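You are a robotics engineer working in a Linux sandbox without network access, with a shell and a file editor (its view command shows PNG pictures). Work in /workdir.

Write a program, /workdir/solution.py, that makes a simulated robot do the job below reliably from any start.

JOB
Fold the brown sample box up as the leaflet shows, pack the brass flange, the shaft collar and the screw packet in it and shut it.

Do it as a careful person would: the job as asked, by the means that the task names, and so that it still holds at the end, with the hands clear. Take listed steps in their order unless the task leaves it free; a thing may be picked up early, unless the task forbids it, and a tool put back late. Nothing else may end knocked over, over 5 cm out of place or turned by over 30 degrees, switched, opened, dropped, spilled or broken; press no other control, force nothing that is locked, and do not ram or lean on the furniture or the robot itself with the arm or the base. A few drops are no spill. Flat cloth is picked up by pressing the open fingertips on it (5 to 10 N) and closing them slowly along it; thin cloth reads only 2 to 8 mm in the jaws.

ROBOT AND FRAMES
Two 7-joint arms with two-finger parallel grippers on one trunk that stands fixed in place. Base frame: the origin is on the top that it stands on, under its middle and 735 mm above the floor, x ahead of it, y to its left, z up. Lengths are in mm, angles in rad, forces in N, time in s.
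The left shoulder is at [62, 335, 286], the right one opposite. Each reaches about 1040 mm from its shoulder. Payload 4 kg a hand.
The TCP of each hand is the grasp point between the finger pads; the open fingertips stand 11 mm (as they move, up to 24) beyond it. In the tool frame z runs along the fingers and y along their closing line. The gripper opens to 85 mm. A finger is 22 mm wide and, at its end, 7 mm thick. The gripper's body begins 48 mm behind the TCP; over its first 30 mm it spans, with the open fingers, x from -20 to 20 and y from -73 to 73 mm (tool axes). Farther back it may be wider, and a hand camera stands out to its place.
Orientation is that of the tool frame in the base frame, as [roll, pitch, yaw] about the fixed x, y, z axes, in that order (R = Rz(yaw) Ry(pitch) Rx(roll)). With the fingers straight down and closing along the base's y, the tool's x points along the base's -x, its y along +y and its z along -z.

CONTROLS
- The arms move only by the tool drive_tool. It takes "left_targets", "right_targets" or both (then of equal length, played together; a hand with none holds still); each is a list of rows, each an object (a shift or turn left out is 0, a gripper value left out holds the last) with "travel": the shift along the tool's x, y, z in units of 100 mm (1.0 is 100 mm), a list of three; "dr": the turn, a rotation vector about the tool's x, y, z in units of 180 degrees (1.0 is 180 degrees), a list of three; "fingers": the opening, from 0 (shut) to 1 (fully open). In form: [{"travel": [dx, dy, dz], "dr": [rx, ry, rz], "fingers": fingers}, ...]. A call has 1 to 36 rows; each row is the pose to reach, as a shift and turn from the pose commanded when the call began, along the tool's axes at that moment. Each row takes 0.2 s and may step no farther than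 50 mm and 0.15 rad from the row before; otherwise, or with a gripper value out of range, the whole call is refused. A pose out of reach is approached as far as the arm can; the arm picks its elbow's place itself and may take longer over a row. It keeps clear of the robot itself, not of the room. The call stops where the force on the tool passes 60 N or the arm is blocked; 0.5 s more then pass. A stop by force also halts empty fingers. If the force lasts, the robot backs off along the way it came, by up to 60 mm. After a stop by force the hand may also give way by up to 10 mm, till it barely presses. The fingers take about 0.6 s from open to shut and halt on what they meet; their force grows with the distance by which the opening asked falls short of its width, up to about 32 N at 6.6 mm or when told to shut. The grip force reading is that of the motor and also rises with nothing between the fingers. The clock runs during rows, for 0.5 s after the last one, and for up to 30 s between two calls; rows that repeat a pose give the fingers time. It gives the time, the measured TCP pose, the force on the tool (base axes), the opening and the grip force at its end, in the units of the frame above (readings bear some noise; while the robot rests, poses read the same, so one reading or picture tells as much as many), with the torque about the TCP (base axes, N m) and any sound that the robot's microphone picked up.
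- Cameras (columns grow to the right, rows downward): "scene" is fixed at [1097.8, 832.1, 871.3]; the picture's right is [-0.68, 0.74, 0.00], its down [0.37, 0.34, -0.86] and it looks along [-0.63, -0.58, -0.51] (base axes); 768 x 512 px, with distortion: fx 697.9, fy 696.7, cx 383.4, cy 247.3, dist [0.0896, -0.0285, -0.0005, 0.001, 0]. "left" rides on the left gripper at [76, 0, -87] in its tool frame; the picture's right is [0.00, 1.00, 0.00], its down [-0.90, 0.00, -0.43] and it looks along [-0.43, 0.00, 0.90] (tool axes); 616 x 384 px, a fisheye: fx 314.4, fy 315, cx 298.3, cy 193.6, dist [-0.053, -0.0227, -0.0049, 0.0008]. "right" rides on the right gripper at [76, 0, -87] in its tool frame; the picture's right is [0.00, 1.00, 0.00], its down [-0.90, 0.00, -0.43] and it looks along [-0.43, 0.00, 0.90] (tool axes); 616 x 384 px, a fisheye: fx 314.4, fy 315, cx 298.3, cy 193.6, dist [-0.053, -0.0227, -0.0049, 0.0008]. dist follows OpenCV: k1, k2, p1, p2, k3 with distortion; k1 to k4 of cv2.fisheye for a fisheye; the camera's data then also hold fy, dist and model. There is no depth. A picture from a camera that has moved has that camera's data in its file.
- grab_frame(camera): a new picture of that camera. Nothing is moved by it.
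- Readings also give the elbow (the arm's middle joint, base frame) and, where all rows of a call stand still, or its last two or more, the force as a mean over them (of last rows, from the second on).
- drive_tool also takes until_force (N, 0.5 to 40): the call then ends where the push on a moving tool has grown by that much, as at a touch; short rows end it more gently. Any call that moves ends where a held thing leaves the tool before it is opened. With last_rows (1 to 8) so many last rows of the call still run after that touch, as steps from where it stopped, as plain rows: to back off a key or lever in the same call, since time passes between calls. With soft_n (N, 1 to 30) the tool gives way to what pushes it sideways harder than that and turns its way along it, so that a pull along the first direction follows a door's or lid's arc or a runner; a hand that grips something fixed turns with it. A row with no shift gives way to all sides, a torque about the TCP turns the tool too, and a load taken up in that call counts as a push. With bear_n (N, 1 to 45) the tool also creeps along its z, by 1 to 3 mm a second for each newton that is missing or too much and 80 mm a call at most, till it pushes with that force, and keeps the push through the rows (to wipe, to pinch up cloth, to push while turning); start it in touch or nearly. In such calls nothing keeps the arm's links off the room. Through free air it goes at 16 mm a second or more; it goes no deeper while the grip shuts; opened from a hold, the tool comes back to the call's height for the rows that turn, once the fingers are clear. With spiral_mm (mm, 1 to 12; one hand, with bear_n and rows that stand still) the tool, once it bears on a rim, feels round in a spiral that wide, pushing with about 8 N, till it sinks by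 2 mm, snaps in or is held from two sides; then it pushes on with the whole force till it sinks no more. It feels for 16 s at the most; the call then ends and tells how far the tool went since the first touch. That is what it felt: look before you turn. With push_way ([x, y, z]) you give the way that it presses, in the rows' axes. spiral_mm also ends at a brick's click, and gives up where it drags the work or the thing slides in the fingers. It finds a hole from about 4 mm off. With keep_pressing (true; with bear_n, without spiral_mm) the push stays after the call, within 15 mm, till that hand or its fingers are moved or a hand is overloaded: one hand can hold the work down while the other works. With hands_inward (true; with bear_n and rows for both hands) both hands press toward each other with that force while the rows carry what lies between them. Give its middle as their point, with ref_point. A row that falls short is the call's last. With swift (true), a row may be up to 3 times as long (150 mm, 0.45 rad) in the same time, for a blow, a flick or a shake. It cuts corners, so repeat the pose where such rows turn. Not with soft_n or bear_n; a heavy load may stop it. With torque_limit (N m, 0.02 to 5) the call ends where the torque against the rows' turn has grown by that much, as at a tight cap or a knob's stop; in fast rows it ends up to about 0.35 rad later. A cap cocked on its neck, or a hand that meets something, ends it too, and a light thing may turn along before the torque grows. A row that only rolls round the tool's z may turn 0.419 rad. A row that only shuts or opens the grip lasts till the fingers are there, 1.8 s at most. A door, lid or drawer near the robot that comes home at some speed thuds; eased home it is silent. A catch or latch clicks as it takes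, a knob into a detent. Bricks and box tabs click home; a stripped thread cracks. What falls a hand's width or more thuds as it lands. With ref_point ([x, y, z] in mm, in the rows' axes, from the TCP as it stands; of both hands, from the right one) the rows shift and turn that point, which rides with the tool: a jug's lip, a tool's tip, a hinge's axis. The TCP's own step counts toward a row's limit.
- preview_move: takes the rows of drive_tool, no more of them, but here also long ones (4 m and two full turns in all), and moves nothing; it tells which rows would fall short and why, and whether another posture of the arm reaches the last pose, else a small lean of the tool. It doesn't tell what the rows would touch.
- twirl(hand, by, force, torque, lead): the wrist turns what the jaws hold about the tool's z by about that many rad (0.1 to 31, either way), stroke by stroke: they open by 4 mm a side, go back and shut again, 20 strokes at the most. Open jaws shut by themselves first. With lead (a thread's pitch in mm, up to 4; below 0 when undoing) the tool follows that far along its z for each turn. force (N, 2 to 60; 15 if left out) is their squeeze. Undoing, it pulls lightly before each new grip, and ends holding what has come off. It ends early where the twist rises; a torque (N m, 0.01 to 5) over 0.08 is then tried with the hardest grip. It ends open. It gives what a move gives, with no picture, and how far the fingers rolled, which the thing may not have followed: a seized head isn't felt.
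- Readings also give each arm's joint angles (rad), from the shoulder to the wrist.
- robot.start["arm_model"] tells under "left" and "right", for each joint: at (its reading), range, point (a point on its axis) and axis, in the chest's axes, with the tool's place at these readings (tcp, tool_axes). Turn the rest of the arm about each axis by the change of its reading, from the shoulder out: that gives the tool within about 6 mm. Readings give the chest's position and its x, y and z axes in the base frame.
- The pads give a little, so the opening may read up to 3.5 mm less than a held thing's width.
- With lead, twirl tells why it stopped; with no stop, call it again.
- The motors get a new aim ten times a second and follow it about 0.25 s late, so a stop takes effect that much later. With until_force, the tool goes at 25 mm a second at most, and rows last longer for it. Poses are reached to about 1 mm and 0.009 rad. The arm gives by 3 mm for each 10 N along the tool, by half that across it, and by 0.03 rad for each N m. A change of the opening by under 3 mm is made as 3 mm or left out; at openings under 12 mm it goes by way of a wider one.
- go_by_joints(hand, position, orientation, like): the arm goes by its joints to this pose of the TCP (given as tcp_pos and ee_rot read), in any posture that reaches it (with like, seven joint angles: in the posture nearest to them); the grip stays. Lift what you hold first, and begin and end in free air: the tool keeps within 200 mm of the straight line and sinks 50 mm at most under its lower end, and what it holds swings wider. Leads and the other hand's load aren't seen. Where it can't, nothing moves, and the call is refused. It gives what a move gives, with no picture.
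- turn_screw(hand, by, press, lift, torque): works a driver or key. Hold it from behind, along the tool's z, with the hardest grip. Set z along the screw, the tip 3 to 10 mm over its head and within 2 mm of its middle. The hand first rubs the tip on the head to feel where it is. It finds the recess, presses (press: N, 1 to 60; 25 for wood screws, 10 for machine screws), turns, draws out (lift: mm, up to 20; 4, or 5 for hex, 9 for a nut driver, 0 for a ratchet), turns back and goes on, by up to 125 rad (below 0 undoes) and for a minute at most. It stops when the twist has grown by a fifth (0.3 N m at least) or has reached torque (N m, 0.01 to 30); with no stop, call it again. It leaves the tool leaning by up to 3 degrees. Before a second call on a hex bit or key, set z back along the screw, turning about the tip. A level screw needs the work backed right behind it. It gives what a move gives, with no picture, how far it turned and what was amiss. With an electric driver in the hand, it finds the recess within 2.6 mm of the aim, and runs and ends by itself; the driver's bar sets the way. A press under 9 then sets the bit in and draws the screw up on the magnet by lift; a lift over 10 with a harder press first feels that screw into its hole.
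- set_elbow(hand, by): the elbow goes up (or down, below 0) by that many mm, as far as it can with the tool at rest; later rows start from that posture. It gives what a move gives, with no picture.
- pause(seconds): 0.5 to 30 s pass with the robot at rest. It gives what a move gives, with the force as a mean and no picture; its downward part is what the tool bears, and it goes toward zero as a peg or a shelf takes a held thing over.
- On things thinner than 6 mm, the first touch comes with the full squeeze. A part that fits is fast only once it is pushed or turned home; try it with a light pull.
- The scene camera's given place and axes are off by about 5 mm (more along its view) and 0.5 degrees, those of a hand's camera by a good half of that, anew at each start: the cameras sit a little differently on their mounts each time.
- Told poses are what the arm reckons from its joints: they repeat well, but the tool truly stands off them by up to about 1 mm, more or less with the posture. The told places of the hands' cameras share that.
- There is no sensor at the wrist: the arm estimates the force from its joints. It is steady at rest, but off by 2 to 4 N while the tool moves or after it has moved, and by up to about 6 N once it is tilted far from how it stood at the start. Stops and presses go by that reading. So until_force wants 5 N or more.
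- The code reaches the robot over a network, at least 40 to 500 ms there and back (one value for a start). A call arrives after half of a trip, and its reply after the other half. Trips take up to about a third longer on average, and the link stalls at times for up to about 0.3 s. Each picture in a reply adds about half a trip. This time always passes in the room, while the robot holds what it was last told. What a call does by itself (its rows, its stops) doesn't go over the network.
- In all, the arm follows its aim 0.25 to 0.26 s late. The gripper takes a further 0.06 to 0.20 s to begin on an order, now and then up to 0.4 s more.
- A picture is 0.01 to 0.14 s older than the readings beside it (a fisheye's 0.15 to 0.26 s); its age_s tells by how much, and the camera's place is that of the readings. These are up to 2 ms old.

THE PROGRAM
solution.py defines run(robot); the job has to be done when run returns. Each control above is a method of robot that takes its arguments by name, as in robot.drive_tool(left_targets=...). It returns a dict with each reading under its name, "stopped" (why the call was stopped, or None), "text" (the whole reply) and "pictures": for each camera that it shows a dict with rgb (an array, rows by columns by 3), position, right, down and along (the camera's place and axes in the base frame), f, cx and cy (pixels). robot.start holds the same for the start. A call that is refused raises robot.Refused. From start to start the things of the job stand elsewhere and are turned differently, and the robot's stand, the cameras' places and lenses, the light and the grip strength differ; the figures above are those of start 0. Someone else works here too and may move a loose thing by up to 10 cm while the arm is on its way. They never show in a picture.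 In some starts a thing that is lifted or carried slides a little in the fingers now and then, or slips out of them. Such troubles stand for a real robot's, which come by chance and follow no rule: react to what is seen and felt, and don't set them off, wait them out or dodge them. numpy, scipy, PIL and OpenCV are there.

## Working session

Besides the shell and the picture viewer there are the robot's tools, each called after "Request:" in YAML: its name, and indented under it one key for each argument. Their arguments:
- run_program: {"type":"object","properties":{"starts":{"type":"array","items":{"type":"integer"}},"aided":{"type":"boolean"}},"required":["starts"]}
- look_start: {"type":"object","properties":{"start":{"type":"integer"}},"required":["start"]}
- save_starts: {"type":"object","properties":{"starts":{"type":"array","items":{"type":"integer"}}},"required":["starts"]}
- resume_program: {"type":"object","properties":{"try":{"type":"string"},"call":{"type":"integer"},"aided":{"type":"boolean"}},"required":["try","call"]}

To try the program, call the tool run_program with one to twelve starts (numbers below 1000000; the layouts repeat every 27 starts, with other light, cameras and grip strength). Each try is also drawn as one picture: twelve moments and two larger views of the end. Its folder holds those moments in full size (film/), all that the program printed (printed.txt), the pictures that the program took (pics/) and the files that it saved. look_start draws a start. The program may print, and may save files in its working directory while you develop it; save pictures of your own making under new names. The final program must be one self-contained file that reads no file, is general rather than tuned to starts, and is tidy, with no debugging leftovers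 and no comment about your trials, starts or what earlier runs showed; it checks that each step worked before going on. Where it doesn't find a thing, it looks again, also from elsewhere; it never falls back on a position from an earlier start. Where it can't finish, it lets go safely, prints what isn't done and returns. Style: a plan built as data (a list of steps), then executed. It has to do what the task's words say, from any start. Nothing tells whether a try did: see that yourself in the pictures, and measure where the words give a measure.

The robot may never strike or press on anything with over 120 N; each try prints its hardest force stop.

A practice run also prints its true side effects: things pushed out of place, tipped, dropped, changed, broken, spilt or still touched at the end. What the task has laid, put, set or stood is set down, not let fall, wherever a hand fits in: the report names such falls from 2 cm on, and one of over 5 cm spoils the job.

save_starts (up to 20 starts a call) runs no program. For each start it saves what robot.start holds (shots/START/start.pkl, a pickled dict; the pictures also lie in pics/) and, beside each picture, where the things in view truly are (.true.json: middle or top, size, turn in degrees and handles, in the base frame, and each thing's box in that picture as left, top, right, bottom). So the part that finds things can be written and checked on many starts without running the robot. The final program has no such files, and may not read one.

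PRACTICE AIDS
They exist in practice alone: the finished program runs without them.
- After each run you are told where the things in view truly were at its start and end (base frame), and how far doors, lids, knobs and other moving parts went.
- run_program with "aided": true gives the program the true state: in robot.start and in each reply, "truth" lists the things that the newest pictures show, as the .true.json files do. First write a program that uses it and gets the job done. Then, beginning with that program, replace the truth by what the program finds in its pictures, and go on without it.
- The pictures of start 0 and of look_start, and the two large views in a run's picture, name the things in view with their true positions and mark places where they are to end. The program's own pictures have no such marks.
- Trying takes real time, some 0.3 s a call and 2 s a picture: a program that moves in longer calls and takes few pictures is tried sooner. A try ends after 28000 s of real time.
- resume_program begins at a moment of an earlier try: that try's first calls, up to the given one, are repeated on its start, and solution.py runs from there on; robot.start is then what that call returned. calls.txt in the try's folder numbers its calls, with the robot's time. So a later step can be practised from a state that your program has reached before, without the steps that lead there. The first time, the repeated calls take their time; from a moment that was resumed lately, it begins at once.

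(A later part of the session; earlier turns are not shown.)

```bash
cd /workdir/src; cat e_see.py
```

```text
# ------------------------------------------------------------------------------------ seeing

def robot_balls():
    """Balls over the parts of the robot that stand still: the arms' bases and the camera pole."""
    balls = [(*SHOULDER[hand][:2], z, 50 if z < 240 else 62) for hand in HANDS for z in range(0, 301, 30)]
    balls += [(0, 0, z, 48) for z in (0, 25)] + [(x, 0, 88, 29) for x in range(-60, 41, 20)]
    balls += [(-0.3 * (z - 90), 0, z, 22) for z in range(110, 600, 30)]
    return np.array(balls, float)


ROBOT = robot_balls()
NEAR_TABLE = at_height(grid(np.arange(0, 281, 10), np.arange(-550, 551, 10)), 0)
PALE_GREEN = np.float32([-0.08, -0.07, 5.1])  # about log(red / green), log(blue / green) and log(green) of the table


def table_cells(size):
    return grid(np.arange(-250, 550, size), np.arange(-700, 700, size))


def ring_mean(image, inner, outer):
    distance = norm(grid(*[np.arange(-outer, outer + 1)] * 2))
    kernel = ((distance >= inner) & (distance <= outer)).astype("f4")
    return cv2.filter2D(image.astype("f4"), -1, kernel / kernel.sum())


def unclipped(rgb):
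    """Red burns out first on brightly lit card; its green and blue tell how red it is."""
    red, green, blue = np.moveaxis(rgb.astype("f4"), -1, 0)
    likely = green * np.minimum((green / (blue + 1))**0.65, 1.25)
    return np.dstack([np.where(red > 250, np.maximum(red, likely), red), green, blue])


class View:
    """One picture, with its colours taken relative to the table's."""

    def __init__(self, camera, picture, mounts, tints, in_the_way):
        self.camera, self.picture, self.mounts, self.in_the_way = camera, picture, mounts, in_the_way
        light = np.log(cv2.GaussianBlur(unclipped(picture["rgb"]), (0, 0), 0.7) + 4)
        self.colour = np.dstack([light[..., 0] - light[..., 1], light[..., 2] - light[..., 1], light[..., 1]])
        spots = self.colours(NEAR_TABLE)[:, self.open_to(NEAR_TABLE)].T
        spots = spots[(spots[:, 0] < 0.12) & (spots[:, 2] > 3.9)]
        if camera not in tints and len(spots) > 400:
            greyness = spots[:, 0] + spots[:, 1]
            tints[camera] = np.median(spots[greyness < np.percentile(greyness, 30) + 0.04], 0)
        tint = tints.get(camera, PALE_GREEN)
        bare = spots[norm(spots[:, :2] - tint[:2]) < 0.05]
        self.colour -= np.median(bare, 0) if len(bare) > 50 else tint
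        self.colour[(picture["rgb"] > (245, 245, 225)).all(-1), :2] = -PALE_GREEN[:2]  # burnt-out white has no cast

    def eye(self, mount=None):
        """The camera's place and axes, corrected for how it sits on its mount."""
        mount = self.mounts[self.camera] if mount is None else mount
        axes = np.column_stack([self.picture[key] for key in ("right", "down", "along")])
        return self.picture["position"] + axes @ mount[:3], axes @ turn(mount[3:])

    def colours(self, points):
        """Warmth, blueness and brightness at points (rows, columns, 3); NaN outside the picture."""
        position, axes = self.eye()
        x, y, z = np.moveaxis((points - position) @ axes, -1, 0)
        off_axis = np.hypot(x, y) + 1e-9
        angle, k = np.arctan2(off_axis, z), self.picture["dist"]
        if self.picture["model"] == "fisheye":
            spread, seen = angle * np.polyval([*k[::-1], 1], angle**2), angle < 1.03
        else:
            slope = np.tan(np.minimum(angle, 0.8))
            spread, seen = slope * np.polyval([k[4], k[1], k[0], 1], slope**2), angle < 0.8
        u = np.where(seen, self.picture["cx"] + self.picture["f"] * spread * x / off_axis, -9)
        v = self.picture["cy"] + self.picture["fy"] * spread * y / off_axis
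        found = cv2.remap(self.colour, u.astype("f4"), v.astype("f4"), cv2.INTER_LINEAR,
                          borderValue=(np.nan,) * 3)
        return np.moveaxis(found, -1, 0)

    def open_to(self, points):
        """Which points are not hidden behind the robot."""
        position = self.eye()[0]
        rays = points - position
        length = norm(rays)[..., None]
        centres, radii = self.in_the_way[:, :3] - position, self.in_the_way[:, 3]
        along = rays @ centres.T / length
        hit = (norm(centres)**2 - along**2 < radii**2) & (along > 0) & (along < length + radii)
        return ~hit[..., norm(centres) > radii + 12].any(-1)

    def pixel_size(self, points):
        return norm(points - self.eye()[0]) / self.picture["f"]


def is_table(colours):
    warm, blue, bright = colours
    return (np.abs(warm) < 0.065) & (np.abs(blue) < 0.09) & (bright > -1.3)


def is_plain_table(colours):
    """Table that is too dark to be paper or steel."""
    return is_table(colours) & (colours[2] < 0.24)


def is_ground(colours):
    """Table, or the floor beyond its edge."""
    warm, blue, bright = colours
    return is_table(colours) | ((np.abs(warm - 0.15) < 0.06) & (np.abs(warm - blue - 0.23) < 0.075) & (bright > -1))


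def is_card(colours):
    warm, blue, bright = colours
    return (np.abs(warm - 0.44) < 0.26) & (warm - blue > 0.35) & (blue > -0.1 - 1.3 * warm) & (bright > -1.5)


def cast(points, eye):
    """Where points appear on the table top, seen from eye."""
    stretch = eye[2] / np.maximum(eye[2] - points[..., 2:], 0.15 * eye[2])
    return eye[:2] + (points[..., :2] - eye[:2]) * stretch


def in_box_frame(point, place):
    return turn(-UP * place[2]) @ (point - [place[0], place[1], 0])


def silhouette(frames, eye, size):
    """The box's image on the table top as a square mask round the box frame's origin."""
    mask = np.zeros((int(800 / size),) * 2, np.uint8)
    for name, frame in frames.items():
        corners = (cast(slab(name) @ frame.T, eye)[:, ::-1] + 400) / size
        cv2.fillConvexPoly(mask, cv2.convexHull((corners * 16).round().astype("i4")), 1, shift=4)
    return mask


def search_box(views, angles, around, shift, swing):
    """The place, within shift mm and swing degrees of around, where card and table fit best."""
    size, half = 4, 100
    span = np.arange(-half - shift // size, half + shift // size) * size
    cells = at_height(grid(around[0] + span, around[1] + span), 0)
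    yaws = around[2] + np.arange(-swing, swing + 1, 4.0)
    scores = 0
    for view in views:
        colours = view.colours(cells)
        card, table = is_card(colours).astype("f4"), is_table(colours).astype("f4")
        evidence = card * (cv2.dilate(table, np.ones((25, 25))) + 0.3) - table * 1.3
        layers = []
        for yaw in yaws:
            eye = in_box_frame(view.eye()[0], (*around[:2], yaw))
            mask = silhouette(panel_frames(angles), eye, size)
            mask = cv2.warpAffine(mask, cv2.getRotationMatrix2D((half, half), yaw, 1), mask.shape)
            pattern = 2.0 * mask - cv2.dilate(mask, np.ones((15, 15)))
            layers.append(cv2.matchTemplate(evidence, pattern.astype("f4"), cv2.TM_CCORR))
        scores = scores + np.array(layers)
    k, i, j = np.unravel_index(np.argmax(scores), scores.shape)
    return np.array([around[0] + span[i + half], around[1] + span[j + half], yaws[k]])


RIMS = {name: [np.vstack(part) for part in zip(rim(name, 6, 0), rim(name, 6, CARD))] for name in PANELS}
Edges = namedtuple("Edges", "view panel point normal ray weight missed")


def find_edges(view, place, angles, reach):
    """Along the box's expected outline: where card truly gives way to ground, within reach mm."""
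    position, axes = view.eye()
    frames, eye = panel_frames(angles), in_box_frame(position, place)
    mask = silhouette(frames, eye, 0.5)
    panel = np.concatenate([np.full(len(RIMS[name][0]), i) for i, name in enumerate(frames)])
    flat, way = (np.vstack([RIMS[name][k] for name in frames]) for k in (0, 1))
    matrices = np.array(list(frames.values()))[panel]
    spot, ahead = (cast(np.einsum("nij,nj->ni", matrices, p), eye) for p in (flat, flat + way))
    normal = (ahead - spot)[:, ::-1] * (1, -1) / np.maximum(norm(ahead - spot), 1e-6)[:, None]

    def covered(offset):
        i, j = np.clip((spot + normal * offset + 400) * 2, 0, 1599).round().astype(int).T
        return mask[i, j] > 0

    normal[covered(1.0)] *= -1
    keep = covered(-1.0) & covered(-3) & ~covered(0.8) & ~covered(3) & ~covered(6)
    panel, flat, normal = panel[keep], flat[keep], placed(at_height(normal[keep], 0), (0, 0, place[2]))
    spot = placed(at_height(spot[keep], 0), place)
    pixel = np.maximum(view.pixel_size(spot), 0.5)
    steps = np.arange(-60, 61)
    offsets = steps * pixel[:, None] / 2
    colours = view.colours(spot[:, None] + normal[:, None] * offsets[..., None])
    card, ground = (ndimage.uniform_filter1d(test(colours) * 1.0, 5) > 0.7 for test in (is_card, is_ground))
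    fit = np.roll(card, 5, 1) & np.roll(ground, -6, 1) & (np.abs(steps) < 50) & (np.abs(offsets) <= reach)
    brown = colours[0] - colours[1]
    fall = np.nan_to_num(np.roll(brown, 2, 1) - np.roll(brown, -2, 1))
    best = np.argmax(np.where(fit, fall + 1 - 0.08 * np.abs(offsets) / reach, 0), 1).clip(9, 111)
    profile = np.take_along_axis(brown, best[:, None] + np.arange(-7, 8), 1)
    inside, outside = profile[:, :3].mean(1), profile[:, -3:].mean(1)
    found = fit.any(1) & (inside - outside > 0.15)
    share = ((profile[:, 2:-2] - outside[:, None]) / np.maximum(inside - outside, 0.1)[:, None]).clip(0, 1)
    edge = spot + normal * ((steps[best] - 5.5 + share.sum(1)) * pixel / 2)[:, None]
    each, beyond = np.arange(len(spot)), np.minimum(2 * reach / pixel + 2, 55).astype(int)
    missed = ~found & (ground[each, 60 - beyond] | (card & (colours[2] > -0.3))[each, 60 + beyond])
    blur = pixel * np.hypot(1, dot(edge - position, normal) / position[2])
    return Edges(view, panel[found], flat[found], normal[found, :2], ((edge - position) @ axes)[found],
                 1 / (0.4 + blur[found]), panel[missed])


Fit = namedtuple("Fit", "place angles found missed spread")


def fit_box(views, place, angles, reaches=(12, 5, 3), calibrate=()):
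    """Fit the box's place and the bent creases, and if asked the mounts of cameras, to its outline."""
    bent = [name for name, angle in angles.items() if angle]
    first = np.r_[place, [angles[name] for name in bent], np.zeros(6 * len(calibrate))]
    leeway = np.r_[100, 100, 30, [1.5] * len(bent), [1, 1, 2, 0.1, 0.1, 0.1] * len(calibrate)]

    def unpack(x):
        mounts = x[3 + len(bent):].reshape(-1, 6)
        return x[:3], {**angles, **dict(zip(bent, x[3:]))}, dict(zip(calibrate, mounts))

    def errors(x):
        place, angles, mounts = unpack(x)
        matrices, parts = np.array(list(panel_frames(angles).values())), []
        for e in edges:
            position, axes = e.view.eye(mounts.get(e.view.camera))
            model = cast(placed(np.einsum("nij,nj->ni", matrices[e.panel], e.point), place), position)
            rays = e.ray @ axes.T
            seen = position[:2] - rays[:, :2] * position[2] / rays[:, 2:]
            off = ((seen - model) * e.normal).sum(1) * e.weight
            parts.append(off / (1 + (off / 0.8)**2)**0.3)
        return np.r_[np.concatenate(parts), (x - first) / leeway]

    x = first
    for reach in reaches:
        edges = [find_edges(view, *unpack(x)[:2], reach) for view in views]
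        result = least_squares(errors, x, x_scale=leeway.clip(0, 1), max_nfev=12)
        x = result.x
        views[0].mounts.update(unpack(x)[2])
    spread = np.sqrt(np.diag(np.linalg.inv(result.jac.T @ result.jac)))[:3] * (1, 1, 3)
    edges = [find_edges(view, *unpack(x)[:2], 2.5) for view in views]
    return Fit(*unpack(x)[:2], np.concatenate([e.panel for e in edges]),
               np.concatenate([e.missed for e in edges]), spread.max())


def search_shape(views, place, angles, old, new):
    """The angles, for creases that were to go from old to new, at which the box covers the most card."""
    size, seen = 1.6, []
    cells = at_height(grid(*[np.arange(-400, 400, size)] * 2), 0)
    for view in views:
        colours = view.colours(placed(cells.reshape(-1, 3), place).reshape(cells.shape))
        seen.append((in_box_frame(view.eye()[0], place), is_card(colours).astype(int) - is_ground(colours)))

    def score(trial):
        frames = panel_frames({**angles, **trial})
        return (sum(evidence[silhouette(frames, eye, size) > 0].sum() for eye, evidence in seen)
                - sum(abs(trial[name] - new[name]) for name in new))

    first = next(iter(new))
    best = max(({**part_way(old, new, other), first: part_way(old, new, part)[first]}
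                for part in np.linspace(0, 1.1, 23) for other in ((0, 0.4, 0.7, 1, 1.3, 1.6) if len(new) > 1 else (1,))),
               key=score)
    for name in [*new] * min(2, len(new)):
        best = max(({**best, name: best[name] + change} for change in range(-30, 31, 3)), key=score)
    return {**angles, **best}


def fit_fold(views, place, angles, old, new):
    """Like fit_box, for a box whose creases may be anywhere between old and new."""
    fit = fit_box(views, place, {**angles, **new})
    return fit_box(views, fit.place, search_shape(views, fit.place, angles, old, new)) if new else fit


def sound(fit):
    return len(fit.found) >= 30 and len(fit.missed) < 0.25 * len(fit.found) and fit.spread < 0.8


def item_marks(name, colours):
    """How well each spot of a top view with 2 mm cells looks like the middle of this item."""
    warm, blue, bright = colours
    if name == "brass flange":
        gold = (warm > 0.15) & (blue < -0.25 - warm)
        return ring_mean(gold, 4, 9) - ring_mean(gold, 14, 17)
    if name == "screw packet":
        green, white = packet_colours(colours)
        packet = green | (white & (ndimage.distance_transform_edt(~green) < 17))
        packet = cv2.morphologyEx(packet.astype("u1"), cv2.MORPH_CLOSE,
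                                  cv2.getStructuringElement(cv2.MORPH_ELLIPSE, (19, 19)))
        return ring_mean(packet, 0, 12) - ring_mean(packet, 19, 23)
    steel = (warm > -0.03) & (warm < 0.2) & (blue > -0.09) & ~is_plain_table(colours)
    bright = np.nan_to_num(bright)
    bore = (ring_mean(bright, 6, 9) - ring_mean(bright, 0, 3)) / 0.4
    ground = 1.6 * ring_mean(is_table(colours) | is_card(colours), 14, 17)
    return (ring_mean(steel, 6, 9) - ring_mean(steel, 14, 17)) * bore.clip(0, 1) * ground.clip(0, 1)


def packet_colours(colours):
    """Green like the packet, and white like its label."""
    warm, blue, bright = colours
    return (warm < -0.16) & (blue < 0.1), (blue > 0.04) & (bright > 0.2)


def find_item(name, views, cells, floor=0.0):
    """The place (x, y, yaw of its width) of an item among cells (2 mm apart), or None."""
    cells = at_height(cells, floor + (15 if name == "shaft collar" else 9))
    total, weights, tops = 0, 1e-9, []
    for view in views:
        tops.append(view.colours(cells))
        visible = np.kron(view.open_to(cells[::4, ::4]), np.ones((4, 4)))[:cells.shape[0], :cells.shape[1]]
        weight = (ring_mean(visible * np.isfinite(tops[-1][0]), 0, 10) > 0.8) / view.pixel_size(cells)**3
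        total, weights = total + weight * item_marks(name, tops[-1]), weights + weight
    marks = cv2.GaussianBlur(total / weights, (0, 0), 1.5)
    best = np.unravel_index(np.argmax(marks), marks.shape)
    if marks[best] < 0.35:
        return None
    if name != "screw packet":
        return np.r_[cells[best][:2], 0]
    green, white = packet_colours(max(tops, key=lambda top: item_marks(name, top)[best]))
    patches, distance = ndimage.label(white)[0], norm(cells - cells[best])
    label = np.isin(patches, patches[white & (distance < 14)]) | (distance < 5)
    blob = cells[(green | label) & (distance < 40)][:, :2].astype("f4")
    middle, (length, width), yaw = cv2.minAreaRect(blob)
    return np.r_[middle, yaw + 90 * (width < length)]
```

```bash
cd /workdir/src; cat f_room.py g_plan.py
```

```text
# ---------------------------------------------------------------------------------- the room

CELL = 5
FREE_AIR = 80.0  # fingertips this high bear on nothing, so the hand is where it was told to be
REARMOST, FARTHEST = -230.0, 500.0  # the hands stay between these, as a wall may stand beyond either
TALLEST = 275.0  # no thing on the table is taller


def disc(diameter):
    return cv2.getStructuringElement(cv2.MORPH_ELLIPSE, (diameter // CELL | 1,) * 2)


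def distance_to(mask):
    """Distance from each cell to the masked ones, below 0 within them."""
    if not mask.any():
        return np.full(mask.shape, 999.0)
    return (ndimage.distance_transform_edt(mask == 0) - ndimage.distance_transform_edt(mask)) * CELL


class Room:
    """The table, the robot's fixed parts and whatever stands tall, as maps of distances."""

    def __init__(self):
        self.cells = at_height(table_cells(CELL), 0)
        self.heights = np.arange(0, 500, CELL, dtype="f4")
        self.table = self.tall = np.full(self.cells.shape[:2], 999.0)
        ahead = (self.cells[..., :1] + 0 * self.heights).astype("f4")
        self.field = np.minimum(FARTHEST - ahead, ahead - REARMOST)
        for *centre, radius in ROBOT:
            level = (norm(self.cells[..., :2] - centre[:2])[..., None]**2).astype("f4")
            np.minimum(self.field, np.sqrt(level + (self.heights - centre[2])**2) - radius, out=self.field)

    def learn(self, views, blank):
        """Map the table round the flat blank. What hides much of it from every side stands tall."""
        def well_filled(counts):
            full = counts > 0.3 * counts.max()
            return np.logical_or.accumulate(full) & np.logical_or.accumulate(full[::-1])[::-1]

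        tops = [view.colours(self.cells) for view in views]
        seen = np.max([cv2.morphologyEx(is_plain_table(top).astype("u1"), cv2.MORPH_OPEN, disc(25)) for top in tops], 0)
        bare = seen | cv2.morphologyEx(self.mask(box_points({}), [blank]), cv2.MORPH_CLOSE, disc(130))
        labels = ndimage.label(bare)[0]
        top = seen & (labels == self.read(labels, placed([(0, 0, 0)], blank)))
        rectangle = np.outer(well_filled(top.sum(1)), well_filled(top.sum(0)))  # leaves out glare on the floor
        hull = cv2.convexHull(np.argwhere(top & rectangle)[:, ::-1].astype("i4"))
        self.table = -distance_to(cv2.fillConvexPoly(np.zeros_like(seen), hull, 1))
        hidden = (1 - bare) & rectangle & (self.field[..., 0] > 25)
        self.tall = distance_to(hidden & (distance_to(cv2.morphologyEx(hidden, cv2.MORPH_OPEN, disc(90))) < 20))
        beside, above = self.tall[..., None].astype("f4"), self.heights - TALLEST
        self.field = np.minimum(self.field, np.maximum(beside, above))
        self.tall = np.minimum(self.tall, FARTHEST - self.cells[..., 0])

    def index(self, points, shape):
        corner = self.cells[0, 0]
        return tuple(np.clip(((points[..., k] - corner[k]) / CELL + 0.5).astype(int), 0, size - 1)
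                     for k, size in enumerate(shape))

    def read(self, chart, points):
        return chart[self.index(points, chart.shape)]

    def mask(self, points, places):
        """The cells that these box-frame points cover at any of the places."""
        mask = np.zeros(self.cells.shape[:2], "u1")
        mask[self.index(placed(points, places), mask.shape)] = 1
        return mask

    def margin(self, hand, poses, places):
        """For each place: the least leeway of the hand at these poses, in reach and in the room."""
        frames = thinned(np.array([np.r_[wrist_of(p), 150 * p.R[:, 0], 150 * p.R[:, 2]] for p in poses]), 24)
        balls = thinned(np.vstack([hand_balls(pose) for pose in poses]), 14)
        wrists, turns = placed(frames[:, :3], places), places * (0, 0, 1)
        margin = reach_margin(hand, wrists, placed(frames[:, 3:6] / 150, turns),
                              placed(frames[:, 6:] / 150, turns)).min(1)
        for some in (balls[first::4] for first in range(4)):
            live = margin > -20
            gaps = self.read(self.field, placed(some[:, :3], places[live])) - some[:, 3]
            margin[live] = np.minimum(margin[live], gaps.min(1))
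        along = forearm_of(hand, wrists[live])[0]
        gaps = [self.read(self.field, wrists[live] - along * back).min(1) - LINK for back in (80, 160, 240)]
        margin[live] = np.min([margin[live], *gaps], 0)
        return margin


def thinned(rows, spacing):
    return rows[np.unique((rows / spacing).round(), axis=0, return_index=True)[1]]


# ------------------------------------------------------------------------------------ moving

REACH, ROOM, EDGE, THINGS, ARM = range(5)  # the kinds of leeway
AT_EASE = {hand: upright(hand, 35 * SIDE[hand], OVERHEAD, 35 * SIDE[hand]) for hand in HANDS}


class Arms:
    """Moves the hands and keeps track of what they were last told."""

    def __init__(self, robot, room):
        self.robot, self.room, self.reply = robot, room, robot.start
        self.told = {hand: self.measured(hand) for hand in HANDS}
        self.dice, self.clicks = np.random.default_rng(0), 0
        self.things = np.array([(0, 0, -999.0, 0)])  # balls over the box and the items
        self.load = {hand: np.zeros((0, 4)) for hand in HANDS}  # balls over what it holds, tool frame

    def measured(self, hand):
        axes = Rotation.from_euler("xyz", self.reply[hand + "_ee_rot"]).as_matrix()
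        gap = float(np.clip(self.reply[hand + "_opening"], 0, 85))
        return Pose(np.array(self.reply[hand + "_tcp_pos"], float), axes, gap)

    def call(self, control, **arguments):
        try:
            self.reply = getattr(self.robot, control)(**arguments)
        except self.robot.Refused as refusal:
            raise Trouble(f"{control} was refused: {refusal}")
        self.clicks += "".join(re.findall("heard.*", self.reply["text"])).count("click")

    def move(self, hand, poses, step=46.0, **options):
        """Straight lines through the poses, in rows of at most step mm."""
        rows, last = [], self.told[hand]
        for pose in poses:
            spin = Rotation.from_matrix(last.R.T @ pose.R).as_rotvec(degrees=True)
            count = int(np.ceil(max(norm(pose.p - last.p) / step, norm(spin) / 8.5, 1) - 1e-6))
            for part in np.arange(1, count + 1) / count:
                rows.append(Pose(last.p + (pose.p - last.p) * part, last.R @ turn(spin * part), pose.gap))
            last = pose
        if rows:
            self.move(hand, rows[self.drive(hand, rows[:36], options):], step, **options)

    def drive(self, hand, rows, options):
        """One call; gives the number of rows done. Card that slides out of the fingers is no fault."""
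        start = self.told[hand]
        targets = [{"travel": (start.R.T @ (row.p - start.p) / 100).tolist(),
                    "dr": (Rotation.from_matrix(start.R.T @ row.R).as_rotvec() / np.pi).tolist(),
                    "fingers": float(np.clip(row.gap / 85, 0, 1))} for row in rows]
        self.call("drive_tool", **{hand + "_targets": targets}, **options)
        reached, stopped = self.measured(hand)._replace(gap=rows[-1].gap), self.reply["stopped"]
        drifted = tip_of(rows[-1])[2] > FREE_AIR and norm(reached.p - rows[-1].p) > 1
        astray = stopped or drifted or "bear_n" in options or "short by" in self.reply["text"]
        self.told[hand] = reached if astray else rows[-1]
        if stopped and "left the tool" in stopped and not len(self.load[hand]):
            return int(re.search(r"row (\d+)", stopped)[1]) - 1
        if stopped and "until_force" not in options:
            raise Trouble(f"the {hand} hand was stopped: {stopped}")
        return len(rows)

    def grip(self, hand, gap):
        self.move(hand, [self.told[hand]._replace(gap=gap)])
        return self.reply[hand + "_opening"]

    def press(self, hand, force):
        """Bear straight down and keep that push until this hand is moved."""
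        pose = self.told[hand]
        self.move(hand, [pose] * 6, bear_n=force, keep_pressing=True, push_way=(pose.R.T @ -UP).tolist())

    def lower(self, hand, depth):
        """Lower the load by depth, or until it touches."""
        self.move(hand, [raised(self.told[hand], -depth)], step=4, until_force=12)

    def set_down(self, hand, depth):
        self.lower(hand, depth)
        self.load[hand] = np.zeros((0, 4))
        self.move(hand, [self.told[hand]._replace(gap=min(self.measured(hand).gap + 9, 85))] * 3)

    def wait(self, seconds):
        self.call("pause", seconds=seconds)

    def picture(self, camera):
        return self.robot.grab_frame(camera=camera)["pictures"][camera]

    def balls(self, hand, pose=None, load=None):
        pose, load = pose or self.told[hand], self.load[hand] if load is None else load
        return np.r_[arm_balls(hand, pose), np.c_[pose.p + load[:, :3] @ pose.R.T, load[:, 3]]]

    def leeway(self, hand, poses, load=None):
        """Least distances along the poses, one for each kind of leeway; only a load minds the table's edge."""
        load = self.load[hand] if load is None else load
        balls = np.vstack([self.balls(hand, pose, load) for pose in poses])
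        frames = np.array([(wrist_of(pose), pose.R[:, 0], pose.R[:, 2]) for pose in poses])
        low = balls[balls[:, 2] <= max(balls[:, 2].min(), self.things[:, 2].max() + 60)]
        off_base = balls[norm(balls[:, :2] - SHOULDER[hand][:2]) > 130 * (balls[:, 3] == LINK)]
        edge = self.room.read(self.room.table, np.array([tip_of(pose) for pose in poses])).min() - 15
        return np.array([reach_margin(hand, *frames.swapaxes(0, 1)).min(),
                         (self.room.read(self.room.field, off_base) - off_base[:, 3]).min(),
                         edge if len(load) else 999,
                         ball_gap(low, self.things), ball_gap(balls, self.balls(OTHER[hand]))])

    def route(self, hand, start, goals, edge=8, things=10):
        """Poses to one of the goals that are as clear of everything as the ends are, or None.

        Where the straight way is barred, trees of paths grow from both ends until they meet.
        """
        needed = np.min([self.leeway(hand, [start]), self.leeway(hand, goals), (6, 12, edge, things, 20)], 0) - 2
        if self.leeway(hand, goals)[ARM] < -5:
            return None

        def clear(first, poses):
            return (self.leeway(hand, with_halves(first, poses)) >= needed).all()

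        def grow(tree, target, most=None):
            offsets = (np.array([numbers for numbers, _ in tree]) - posture(hand, target)) * (1, 1, 1, 2, 4, 4)
            path = tree[np.argmin(norm(offsets))][1]
            for pose in glide(hand, path[-1], target)[:most]:
                if not clear(path[-1], [pose]):
                    break
                path = path + [pose]
                tree.append((posture(hand, pose), path))
            return path

        def straightened(path):
            cuts = ((k, glide(hand, path[0], path[k])) for k in range(len(path) - 1, 0, -1))
            k, poses = next((k, poses) for k, poses in cuts if k == 1 or clear(path[0], poses))
            return poses + (straightened(path[k:]) if k < len(path) - 1 else [])

        def first_clear(ways):
            return next((poses for poses in ways if clear(start, poses)), None)

        straight = first_clear(glide(hand, start, goal) for goal in goals[:20])
        if straight:
            return straight
        ahead, back = ([(posture(hand, pose), [pose]) for pose in roots] for roots in ([start], goals))
        for count, numbers in enumerate(self.postures(hand, start, goals[0])):
            first, second = (ahead, back) if count % 2 else (back, ahead)
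            there = grow(first, posed(hand, numbers, goals[0].gap), 3)
            met = grow(second, there[-1])
            if met[-1] is there[-1]:
                path = there + met[-2::-1]
                return straightened(path if first is ahead else path[::-1])
        return first_clear(over_the_top(hand, start, *end) for end in product(goals[:20], (0, 50, -50, 90, -90)))

    def postures(self, hand, start, goal):
        """Random postures to steer by. A load stays low for as long as there is hope."""
        lowest = min(start.p[2], goal.p[2])
        numbers = self.dice.uniform((-250, -650, lowest, -150, -35, -35),
                                    (500, 650, OVERHEAD + 20, 150, 35, 35), (1000, 6))
        if len(self.load[hand]):
            numbers[:200, 4:] = posture(hand, goal)[4:]
            numbers[:700, 2] = lowest + np.repeat((0, 12, 30), (200, 300, 200))
        return numbers

    def way_to(self, hand, start, goal, things=10):
        """A route; if need be with the other hand out of the way, and beyond the table's edge."""
        route = self.route(hand, start, [goal], things=things)
        if not route:
            self.retire()
            route = self.route(hand, start if len(self.load[hand]) else self.told[hand], [goal], -200, things)
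        if not route:
            raise Trouble(f"no free way for the {hand} hand")
        return route

    def travel(self, hand, goal):
        """Through free air to goal. The other hand steps aside if it is in the way."""
        self.make_room(hand, [goal], 0)
        direct = glide(hand, self.told[hand], goal)
        if self.leeway(hand, direct)[ARM] < -60:
            self.make_room(hand, direct, 20)
        self.move(hand, self.way_to(hand, self.told[hand], goal))
        self.raise_elbow(hand)

    def arrive(self, hand, goal):
        self.travel(hand, goal)
        if norm(self.told[hand].p - goal.p) > 8:
            raise Trouble(f"the {hand} hand fell short")

    def make_room(self, hand, poses, gap):
        """Take the other hand aside if it is nearer than gap to these poses of this one."""
        other, busy = OTHER[hand], np.vstack([self.balls(hand, pose) for pose in poses])
        now = self.told[other]
        if ball_gap(busy, self.balls(other)) >= gap:
            return
        rests = [upright(other, bearing * SIDE[other], z, np.clip(roll_of(other, now), -90, 90), radius)
                 for bearing, z, radius in product(range(-40, 61, 20), (150, OVERHEAD), (290, 380))]
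        rests = [rest._replace(gap=now.gap) for rest in rests if self.leeway(other, [rest]).min() > 10]
        gaps = np.array([ball_gap(busy, self.balls(other, rest)) for rest in rests])
        rests = [rest for rest, apart in zip(rests, gaps) if apart >= min(gap + 60, gaps.max())]
        route = rests and self.route(other, now, sorted(rests, key=lambda rest: norm(rest.p - now.p)))
        self.move(other, route or [])

    def retire(self):
        """Take the empty hands high up to their own sides; whichever is free to go goes first."""
        for hand in HANDS * 2:
            if not len(self.load[hand]) and norm(self.told[hand].p - AT_EASE[hand].p) > 20:
                self.move(hand, self.route(hand, self.told[hand], [AT_EASE[hand]]) or [])

    def raise_elbow(self, hand):
        """The arm picks its elbow's place itself; bring it back to where the routes assume it."""
        wrist = wrist_of(self.told[hand])
        for _ in range(3):
            if norm(wrist - FOREARM * forearm_of(hand, wrist)[0] - self.reply[hand + "_elbow"]) > 45:
                self.call("set_elbow", hand=hand, by=300)

    def unfold(self, hand):
        """From the start posture to the one that all strokes assume: elbow up and leaning forward."""
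        pose = self.told[hand]
        self.move(hand, [raised(pose, max(0, OVERHEAD - pose.p[2]))])
        self.travel(hand, upright(hand, bearing_of(hand, pose), OVERHEAD, roll_of(hand, pose)))
        self.travel(hand, AT_EASE[hand])
        joints = self.reply[hand + "_joint angles"]
        if joints[1] < 0 or abs(joints[2]) > 0.3:
            self.call("go_by_joints", hand=hand, position=self.reply[hand + "_tcp_pos"],
                      orientation=self.reply[hand + "_ee_rot"], like=[-0.6, 0.1, 0, 1.7, 0, 1.3, -0.6])
            self.told[hand] = self.measured(hand)


# ------------------------------------------------------------------- where the box should lie

LATTICE = grid(np.arange(80, 321, 20), np.arange(-180, 181, 20), np.arange(-180, 180, 10))
PLACES = LATTICE.reshape(-1, 3)
PINCH_COST = 500.0  # taking hold of the box counts as much as sliding it this far
STEPS = [step for step in product((-1, 0, 1), repeat=3) if step > (0, 0, 0)]
# no grip: the flat blank is dragged, or shoved round; steps: how it can go in the lattice; price: per mm
Means = namedtuple("Means", "hand grip steps price")
Slide = namedtuple("Slide", "hand grip places")


def apart(a, b):
    """How far two places differ, about in mm at the box's rim."""
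    return np.hypot(norm((a - b)[..., :2]), 2.5 * wrap((a - b)[..., 2]))


def nearest_place(place):
    return int(np.argmin(apart(PLACES, place)))


def shortfall(margin):
    """The cost of a margin: none when it is ample, steep when it is nearly or quite used up."""
    return 5 * np.maximum(16 - margin, 0)**2 + 3000 * (margin < 0)


def means_to_slide(angles):
    """Either hand may pinch an upright side wall, if there is one."""
    pinches = [Means(hand, tip(-76 * SIDE[side], 0, 26, aim(camera)), STEPS, 1)
               for hand, side, camera in product(HANDS, ("right", "left"), (90, -90)) if angles.get(side + " side")]
    return pinches or [Means(None, None, [step for step in STEPS if not step[2]], 5), Means(None, None, STEPS[:1], 12)]


def way_margins(room, ways, places):
    """For each way, each hand as the working one and each place: the least leeway of both arms."""
    known, margins = {}, np.zeros((len(ways), 2, len(places)))

    def margin_of(hand, poses):
        key = hand, np.array([np.r_[pose.p, pose.R[:, 0]] for pose in poses]).tobytes()
        if key not in known:
            known[key] = room.margin(hand, poses, places)
        return known[key]

    def from_above(hand, poses, where):
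        """Points over the upper arm, the forearm, the wrist and the hand's widest part."""
        wrists, housings = (placed(thinned(np.array(points), 70), where)[..., :2] for points in (
            [wrist_of(pose) for pose in poses], [pose.p + pose.R @ (70, 0, -153) for pose in poses]))
        upper, fore = (np.concatenate([SHOULDER[hand][:2] * (1 - part) + wrists * part for part in parts], 1)
                       for parts in ((0, 0.12), (0.55, 0.7, 0.85)))
        return upper, fore, wrists, housings

    for (i, way), (j, worker) in product(enumerate(ways), enumerate(HANDS)):
        roles = (worker, poses_of(way, "work")), (OTHER[worker], poses_of(way, "hold"))
        borne = [tip_of(stroke.poses[-1]) for stroke in way if stroke.press or stroke.dwell]
        margin = np.min([margin_of(*role) for role in roles]
                        + [room.read(room.table, placed(borne, places)).min(1) - 8], 0)
        live = margin > -20
        arms = [from_above(*role, places[live]) for role in roles]
        for (upper, fore, _, _), (_, other_fore, wrists, housings) in arms, arms[::-1]:
            for a, b, least in (fore, other_fore, 120), (fore, wrists, 100), (upper, wrists, 100), (upper, housings, 100):
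                margin[live] = np.minimum(margin[live], norm(a[:, :, None] - b[:, None]).min((1, 2)) - least)
        margins[i, j] = margin
    return margins


def box_margin(room, angles, places):
    """How well the box lies at each place: on the table, and clear of all that stands there."""
    points = thinned(box_points(angles), 15)
    standing = placed(np.r_[points[points[:, 2] > 8], [(0, 0, 30)]], places)
    weight = placed([(0, 0, 0), (0, 50, 0)], places)
    return np.min([room.read(room.field, standing).min(1), room.read(room.table, weight).min(1) - 45,
                   room.read(room.tall, placed(points, places)).min(1)], 0)


class Planner:
    """Finds the places for all folds that need the least sliding, working back from the last fold."""

    def __init__(self, room, folds, place):
        self.room, self.costs, self.onward = room, {}, {}
        later = self.work_back(folds, range(2, len(folds)), np.zeros(len(PLACES)))
        orders = folds, [folds[1], folds[0], *folds[2:]]  # either side wall may come first
        best = min(orders, key=lambda order: self.work_back(order, (0, 1), later)[nearest_place(place)])
        self.work_back(best, (0, 1), later)

    def work_back(self, folds, steps, cost):
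        self.folds, self.before = folds, [{}]
        for fold in folds:
            self.before.append({**self.before[-1], **fold.angles})
        for k in reversed(steps):
            key = k, folds[k].name
            if key not in self.costs:
                margin = self.fold_margins(k, PLACES).max((0, 1))
                near_edge = np.maximum(130 - self.room.read(self.room.table, PLACES), 0)
                self.costs[key] = shortfall(margin) * np.where(margin < 0, 100, 1) + near_edge
            cost = self.spread(k, cost + self.costs[key])
        return cost

    def fold_margins(self, k, places):
        stages = [part_way(*self.before[k:k + 2], part) for part in (0.3, 1)]
        lying = np.min([box_margin(self.room, angles, places) for angles in stages], 0)
        margins = np.tile(lying, (len(self.folds[k].ways), 2, 1))
        live = lying > -20
        margins[..., live] = np.minimum(way_margins(self.room, self.folds[k].ways, places[live]), lying[live])
        return margins

    def spread(self, k, cost):
        """The cost of each place, if the box may first be slid from there to a cheaper one."""
        count, angles = len(PLACES), self.before[k]
        means = means_to_slide(angles)
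        under_robot = self.room.read(self.room.field, placed(thinned(box_points(angles), 25), PLACES)).min(1)
        toll = 1 + shortfall(box_margin(self.room, angles, PLACES) + 6) / 100 + (under_robot < 0)
        nodes, goal = np.arange(count).reshape(LATTICE.shape[:3]), count * (len(means) + 1)
        edges = [(np.full(count, goal), np.arange(count), cost + 1)]
        for layer, (hand, grip, steps, rate) in enumerate(means, 1):
            margin = self.room.margin(hand, [grip._replace(gap=30)], PLACES) if grip else np.full(count, 99)
            free = np.flatnonzero(margin > 2)
            edges.append((free, free + layer * count, PINCH_COST / 2 + shortfall(margin[free]) / 4))
            for step in steps:
                other = np.roll(nodes, step, (0, 1, 2)).ravel()[free]
                length = apart(PLACES[free], PLACES[other])
                ok = (margin[other] > 2) & (length < 40)
                price = length * np.maximum(toll[free], toll[other]) * rate
                edges.append((free[ok] + layer * count, other[ok] + layer * count, price[ok]))
        a, b, price = (np.concatenate(part) for part in zip(*edges))
        graph = sparse.csr_matrix((price, (a, b)), (goal + 1,) * 2)
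        total, self.onward[k] = dijkstra(graph, directed=False, indices=goal, return_predecessors=True)
        return total[:count]

    def slides(self, k, place):
        """The slides that take the box from place to where fold k is best made."""
        node, slides, last_layer = nearest_place(place), [], 0
        while self.onward[k][node] >= 0:
            layer, spot = divmod(node, len(PLACES))
            if layer and not last_layer:
                slides.append(Slide(*means_to_slide(self.before[k])[layer - 1][:2], []))
            if layer:
                slides[-1].places.append(PLACES[spot])
            node, last_layer = self.onward[k][node], layer
        return slides

    def nudge(self, k, place):
        """A slide to the nearest of the places that were weighed."""
        goal = PLACES[nearest_place(place)]
        best = max(means_to_slide(self.before[k]), key=lambda means: means.grip is None or self.room.margin(
            means.hand, [means.grip], np.array([place, goal])).min())
        return Slide(best.hand, best.grip, [goal])

    def swept(self, steps, place):
        """Distance of each table cell from all that box and fingers cover in these folds, and the last place."""
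        mask = self.room.mask(box_points(self.before[steps.start], 12), [place])
        for k in steps:
            places = [place] + [spot for slide in self.slides(k, place) for spot in slide.places]
            place = places[-1]
            tips = np.array([tip_of(pose) for way in self.folds[k].ways for pose in poses_of(way, "work")])
            mask |= self.room.mask(box_points(self.before[k], 12), places)
            mask |= self.room.mask(tips[tips[:, 2] < 30], [place])
        return distance_to(cv2.morphologyEx(mask, cv2.MORPH_CLOSE, disc(130))), place
```

```bash
cd /workdir/src; sed -n 1,290p h_job.py
```

```text
# --------------------------------------------------------------------------------- the items

# In an item's frame the fingers close along y and the wrist leans toward x.
# widths: across y, and across x if that differs; low: how far down the fingertips may go;
# slot: its place in the box frame
Item = namedtuple("Item", "widths radius low slot most_lean")
ITEMS = {
    "brass flange": Item((28,), 22, 9, (-41, 17, 0), 30),
    "shaft collar": Item((40,), 20, 6, (42, 17, 180), 30),
    "screw packet": Item((55, 36), 30, 6, (0, -24, 90), 20),
}
Grasp = namedtuple("Grasp", "hand pose width lean")
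LIFT, OVER_WALL, HOVER = 15, 52, 80


def grasps(item, most_lean, sides):
    """Ways to take an item, in its frame and with the fingers open; the most upright come first."""
    for lean, (side, width), hand, camera in product(range(0, most_lean + 1, 10), enumerate(item.widths[:sides]),
                                                     HANDS, (0, 180)):
        corner = (7 * cos(camera) * min(1, lean / 20), 0)
        pose = tip(0, 0, item.low + 4 * sin(lean), aim(camera, 0, lean), corner, width)
        yield Grasp(hand, carried(pose, (0, 0, 90 * side))._replace(gap=width + 26), width, lean)


def item_balls(name, place, z=9):
    rim_points = heading(np.arange(0, 360, 45.0)) * (ITEMS[name].radius - 9)
    return np.c_[placed(rim_points + UP * z, place), np.full(8, 9.0)]


def load_of(name, grasp):
    """Balls over the item in the hand, in the tool frame."""
    balls = item_balls(name, (0, 0, 0))
    return np.c_[(balls[:, :3] - grasp.pose.p) @ grasp.pose.R, balls[:, 3]]


def within(inner, outer):
    """A place that is given in the frame of another place, in the base frame."""
    return np.r_[placed([(*inner[:2], 0)], outer)[0, :2], inner[2] + outer[2]]


# ----------------------------------------------------------------------------------- the job

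class Job:
    def __init__(self, robot):
        self.room = Room()
        self.arms = Arms(robot, self.room)
        self.mounts = {camera: np.zeros(6) for camera in HANDS}
        self.tints, self.overviews, self.planner = {}, [], None
        self.place, self.angles = None, {}
        self.bending = {}, {}  # angles before and after a fold whose outcome has not been seen yet
        self.items, self.packed = {}, {}  # places in the base frame; places in the box frame
        self.in_hand = None  # the item being moved, until it is seen where it should be

    # looking

    def view(self, camera):
        in_the_way = np.vstack([ROBOT] + [self.arms.balls(hand) for hand in HANDS])
        return View(camera, self.arms.picture(camera), self.mounts, self.tints, in_the_way)

    def note_things(self, but=None):
        points = placed(box_points(self.angles, 12), self.place)
        self.items.update({name: within(slot, self.place) for name, slot in self.packed.items()})
        balls = [item_balls(name, place) for name, place in self.items.items() if name != but]
        self.arms.things = np.vstack([np.c_[points, np.full(len(points), 2.0)], *balls])

    def look_at(self, hand, spot, bearing):
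        """A view of a spot on the table, from as near to that bearing as the hand can go."""
        options = [carried(Pose(np.array([back, 0, z]), aim(0), 85.0), (*spot[:2], bearing + turned))
                   for turned, back, z in sorted(product(range(-180, 180, 20), (30, 80, 140), (165, 210, OVERHEAD)),
                                                 key=lambda o: abs(o[0]) + o[1] / 2 + o[2] / 2)]
        pose = next((pose for pose in options if self.arms.leeway(hand, [pose])[:ARM].min() > 12), None)
        if pose:
            self.arms.travel(hand, pose)
        return self.view(hand)

    def look_round(self, attempt, place=None):
        middle = within((0, 30, 0), self.place if place is None else place)
        return [self.look_at(hand, middle, SIDE[hand] * (80, 20, 130)[attempt % 3]) for hand in HANDS]

    def sightings(self, views):
        """Fits of the box: in these views, then in others, searching ever more widely."""
        place = self.place
        for attempt in range(5):
            fit = fit_fold(views, place, self.angles, *self.bending)
            yield fit
            views = self.overview(0) if attempt == 3 else self.look_round(attempt, place if attempt > 1 else None)
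            place = search_box(views, fit.angles, self.place, *((280, 92) if attempt else (120, 40)))
        yield fit_fold(views, place, self.angles, *self.bending)

    def locate(self, views):
        """Find the box anew; gives how far off it was."""
        fit = next(filter(sound, self.sightings(views)), None)
        if not fit:
            raise Trouble("the box is not to be seen")
        moved, self.place, self.angles = apart(fit.place, self.place), fit.place, fit.angles
        self.bending = {}, {}
        self.note_things()
        return moved

    def box_is_gone(self, *hands):
        edges = [find_edges(self.view(hand), self.place, self.angles, 4) for hand in hands]
        return sum(len(e.missed) - 0.3 * len(e.panel) for e in edges) > 10

    def find(self, name, views=()):
        """Find an item near where it was, else by looking there from other sides, else anywhere."""
        for attempt in range(4):
            if name in self.items:
                cells = grid(*[np.arange(c - 150, c + 150, 2) for c in self.items[name][:2]])
                if attempt or not views:
                    hand = "left" if self.items[name][1] > 0 else "right"
                    views = [self.look_at(hand, self.items[name], SIDE[hand] * (0, 60, -60, 120)[attempt])]
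            if attempt == 3 or name not in self.items:
                views, cells = views if attempt == 0 and views else self.overview(attempt), table_cells(2)
            found = find_item(name, views, cells)
            if found is not None:
                self.items[name] = found
                self.note_things()
                return found
        raise Trouble(f"the {name} is not to be seen")

    def overview(self, attempt):
        """Views from high up: first over the middle, then from beside and ahead of each arm."""
        views = []
        for bearing, roll in (-30, 30), (95, 0), (35, 35):
            for hand in HANDS:
                self.arms.travel(hand, upright(hand, SIDE[hand] * bearing, OVERHEAD, SIDE[hand] * (roll - 25 * attempt)))
                views.append(self.view(hand))
        return views

    # getting ready

    def unfold_arms(self):
        for hand in sorted(HANDS, key=lambda hand: SIDE[hand] * self.arms.told[hand].p[1]):
            self.arms.unfold(hand)

    def survey(self):
        for attempt in range(3):
            self.overviews = self.overview(attempt)
            views = self.overviews[:2]
            place = fit_box(views, search_box(views, {}, (180, 0, 0), 300, 180), {}).place
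            edges = [find_edges(view, place, {}, 10) for view in views]
            if sum(len(e.panel) - 2 * len(e.missed) for e in edges) > 60:
                self.place = place
                self.room.learn(self.overviews, self.place)
                for name in ITEMS:
                    self.find(name, self.overviews)
                return
        raise Trouble("the blank is not to be seen")

    def calibrate(self):
        """Learn from the flat blank how the hands' cameras sit on their mounts."""
        views = self.look_round(1) + self.look_round(0)
        self.place = fit_box(views[-2:], search_box(views[-2:], {}, self.place, 120, 40), {}).place
        views += [view for view in self.overviews if apart(fit_box([view], self.place, {}).place, self.place) < 12]
        fit = fit_box(views, self.place, {}, (10, 5, 3, 3), HANDS)
        if not sound(fit):
            for mount in self.mounts.values():
                mount[:] = 0
            raise Trouble("the views of the blank disagree")
        self.place = fit.place
        self.note_things()

    def lay_out(self):
        self.planner = Planner(self.room, FOLDS, self.place)

    # moving the box

    def bring(self, k):
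        """Slide the box to where fold k can be made; gives the best way and the working hand."""
        for attempt in range(10):
            self.clear_table(k)
            margins = self.planner.fold_margins(k, self.place[None])[..., 0]
            planned = self.planner.slides(k, self.place)
            slides, flat = planned or [self.planner.nudge(k, self.place)], not self.planner.before[k]
            will_do = margins.max() > (8 if flat else 3) - attempt and (attempt or flat or not planned)
            if will_do or apart(slides[-1].places[-1], self.place) < 3:
                i, j = np.unravel_index(np.argmax(margins.clip(None, 14)), margins.shape)
                return self.planner.folds[k].ways[i], HANDS[j]
            if flat:
                self.shift_blank(slides[0].places[-1])
            else:
                for slide in slides:
                    self.slide(slide)
        raise Trouble("the box cannot be brought within reach")

    def slide(self, slide):
        """Pinch a side wall and slide the box along these places."""
        arms, hand, grip = self.arms, slide.hand, slide.grip
        above = raised(grip, HOVER)._replace(gap=36.0)
        arms.travel(hand, carried(above, self.place))
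        if self.locate([self.view(hand)]) > 8:
            raise Trouble("the box has been moved")
        path = [carried(grip, place) for place in slide.places]
        arms.make_room(hand, path, 130)
        arms.arrive(hand, carried(above, self.place))
        arms.move(hand, [carried(raised(above, z - HOVER), self.place) for z in (30, 15, 0)])
        if arms.grip(hand, 0) > 9:
            raise Trouble("the fingers caught more than the side wall")
        arms.move(hand, path + path[-1:], step=30)
        self.place = slide.places[-1]
        arms.grip(hand, 26)
        arms.move(hand, [raised(arms.told[hand], HOVER)])
        self.note_things()
        self.locate(self.look_round(0))

    def shift_blank(self, goal):
        """Take the flat blank a stretch toward goal and see where it has got to."""
        way, angle = goal[:2] - self.place[:2], wrap(goal[2] - self.place[2])
        change = self.drag(way) if norm(way) > 2.5 * abs(angle) else self.shove(np.clip(angle, -15, 15))
        views = self.look_round(0)
        self.place = search_box(views, {}, self.place + change, 80, 32)
        self.locate(views)

    def shove(self, angle):
        """Turn the blank by pushing a side edge with a fingertip, far from the blank's middle."""
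        options = []
        for (x, y), hand, camera in product(((119.5, -88), (121, -40), (109, 165), (109, 190)), HANDS, range(0, 360, 90)):
            lever, rest = y - BLANK_MIDDLE[1], x + (7 if camera % 180 else 11)
            depth, side = np.radians(abs(angle)) * (120**2 + lever**2) / abs(lever), np.sign(angle * lever)
            poses = [*landing(lambda z: tip(side * (rest + 8), y, z, aim(camera))).poses,
                     *(tip(side * (rest - depth + back), y, z, aim(camera)) for back, z in ((0, -0.7), (4, 0), (4, 100)))]
            path = [carried(pose, self.place) for pose in poses]
            balls = np.vstack([hand_balls(pose) for pose in path])
            margin = min(self.room.margin(hand, poses, self.place[None])[0],
                         self.room.read(self.room.table, tip_of(path[0])) - 10,
                         *(ball_gap(balls, item_balls(name, place)) for name, place in self.items.items()))
            options.append((depth + shortfall(margin), margin, hand, path))
        _, margin, hand, path = min(options, key=lambda option: option[0])
        if margin < 0:
            raise Trouble("no hand can turn the blank")
        self.arms.make_room(hand, path, 30)
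        self.arms.arrive(hand, path[0])
        self.arms.move(hand, path[1:-3])
        self.arms.move(hand, path[-3:-1], step=6)
        self.arms.move(hand, path[-1:])
        return UP * angle

    def drag(self, way):
        """Draw the blank along with a fingertip on it, which slips about as far."""
        stroke = np.r_[way * min(1.7, 110 / norm(way)), 0]
        spots = placed(at_height(grid(np.arange(-50, 51, 10), np.arange(-110, 211, 20)), 0).reshape(-1, 3), self.place)
        lever = spots - placed([BLANK_MIDDLE], self.place)
        cost = (np.abs(np.cross(lever, stroke)[:, 2]) - 0.15 * lever @ stroke) / norm(stroke)
        starts = np.repeat(spots - stroke / 5, 12, 0) + np.outer(np.tile(np.arange(0, 360, 30), len(spots)), UP)
        options = []
        for hand, lean, camera in product(HANDS, (0, 20), (0, 180)):
            pose = tip(0, 0, CARD + 5 + 11 * sin(lean), aim(camera, 0, lean))
            margin = np.min([self.room.margin(hand, [pose, raised(pose, HOVER)], starts + stroke * part)
                             for part in (0, 0.5, 1)], 0)
            margin[self.room.read(self.room.table, at_height(starts + stroke, 0)) < 10] = -99
            total = np.repeat(cost, 12) + lean / 4 + shortfall(margin + 4)
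            options.append((total.min(), hand, carried(pose, starts[np.argmin(total)])))
        _, hand, pose = min(options, key=lambda option: option[0])
        self.arms.make_room(hand, [pose, pose._replace(p=pose.p + stroke)], 30)
        self.arms.arrive(hand, raised(pose, HOVER))
        self.arms.move(hand, [raised(pose, 15), pose])
        self.arms.press(hand, 10)
        down = self.arms.told[hand]
        self.arms.move(hand, [down._replace(p=down.p + stroke)], step=12, bear_n=10,
                       push_way=(down.R.T @ -UP).tolist())
        self.arms.move(hand, [raised(self.arms.told[hand], HOVER)])
        return 0.6 * stroke

    # moving the items

    def pick_margins(self, name, grasp, places):
        self.note_things(but=name)
        margins, things = self.reach_of(grasp, places), self.arms.things[self.arms.things[:, 2] > 6]
        for i in np.flatnonzero(margins > 0):
            margins[i] = min(margins[i], ball_gap(hand_balls(carried(grasp.pose, places[i])), things) + 8)
        return margins

    def picks(self, name, most_lean, sides):
        """Grasps that reach the item where it lies, each with the item's yaw that suits it best."""
        item, (x, y, yaw) = ITEMS[name], self.items[name]
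        places = np.array([(x, y, yaw + a) for a in range(0, 360, 180 if len(item.widths) > 1 else 15)])
        for grasp in grasps(item, most_lean, sides):
            margins = self.pick_margins(name, grasp, places)
            if margins.max() > 5:
                yield grasp, places[np.argmax(margins)]

    def take(self, name, grasp, source):
        arms, hand, before = self.arms, grasp.hand, self.items[name]
        arms.travel(hand, carried(raised(grasp.pose, HOVER), source))
        found = self.find(name, [self.view(hand)])
        source = np.r_[found[:2], source[2] + wrap(2 * (found[2] - before[2])) / 2]
        if norm((found - before)[:2]) > 25 or self.pick_margins(name, grasp, source[None]) < 2:
            raise Trouble(f"the {name} has been moved")
```

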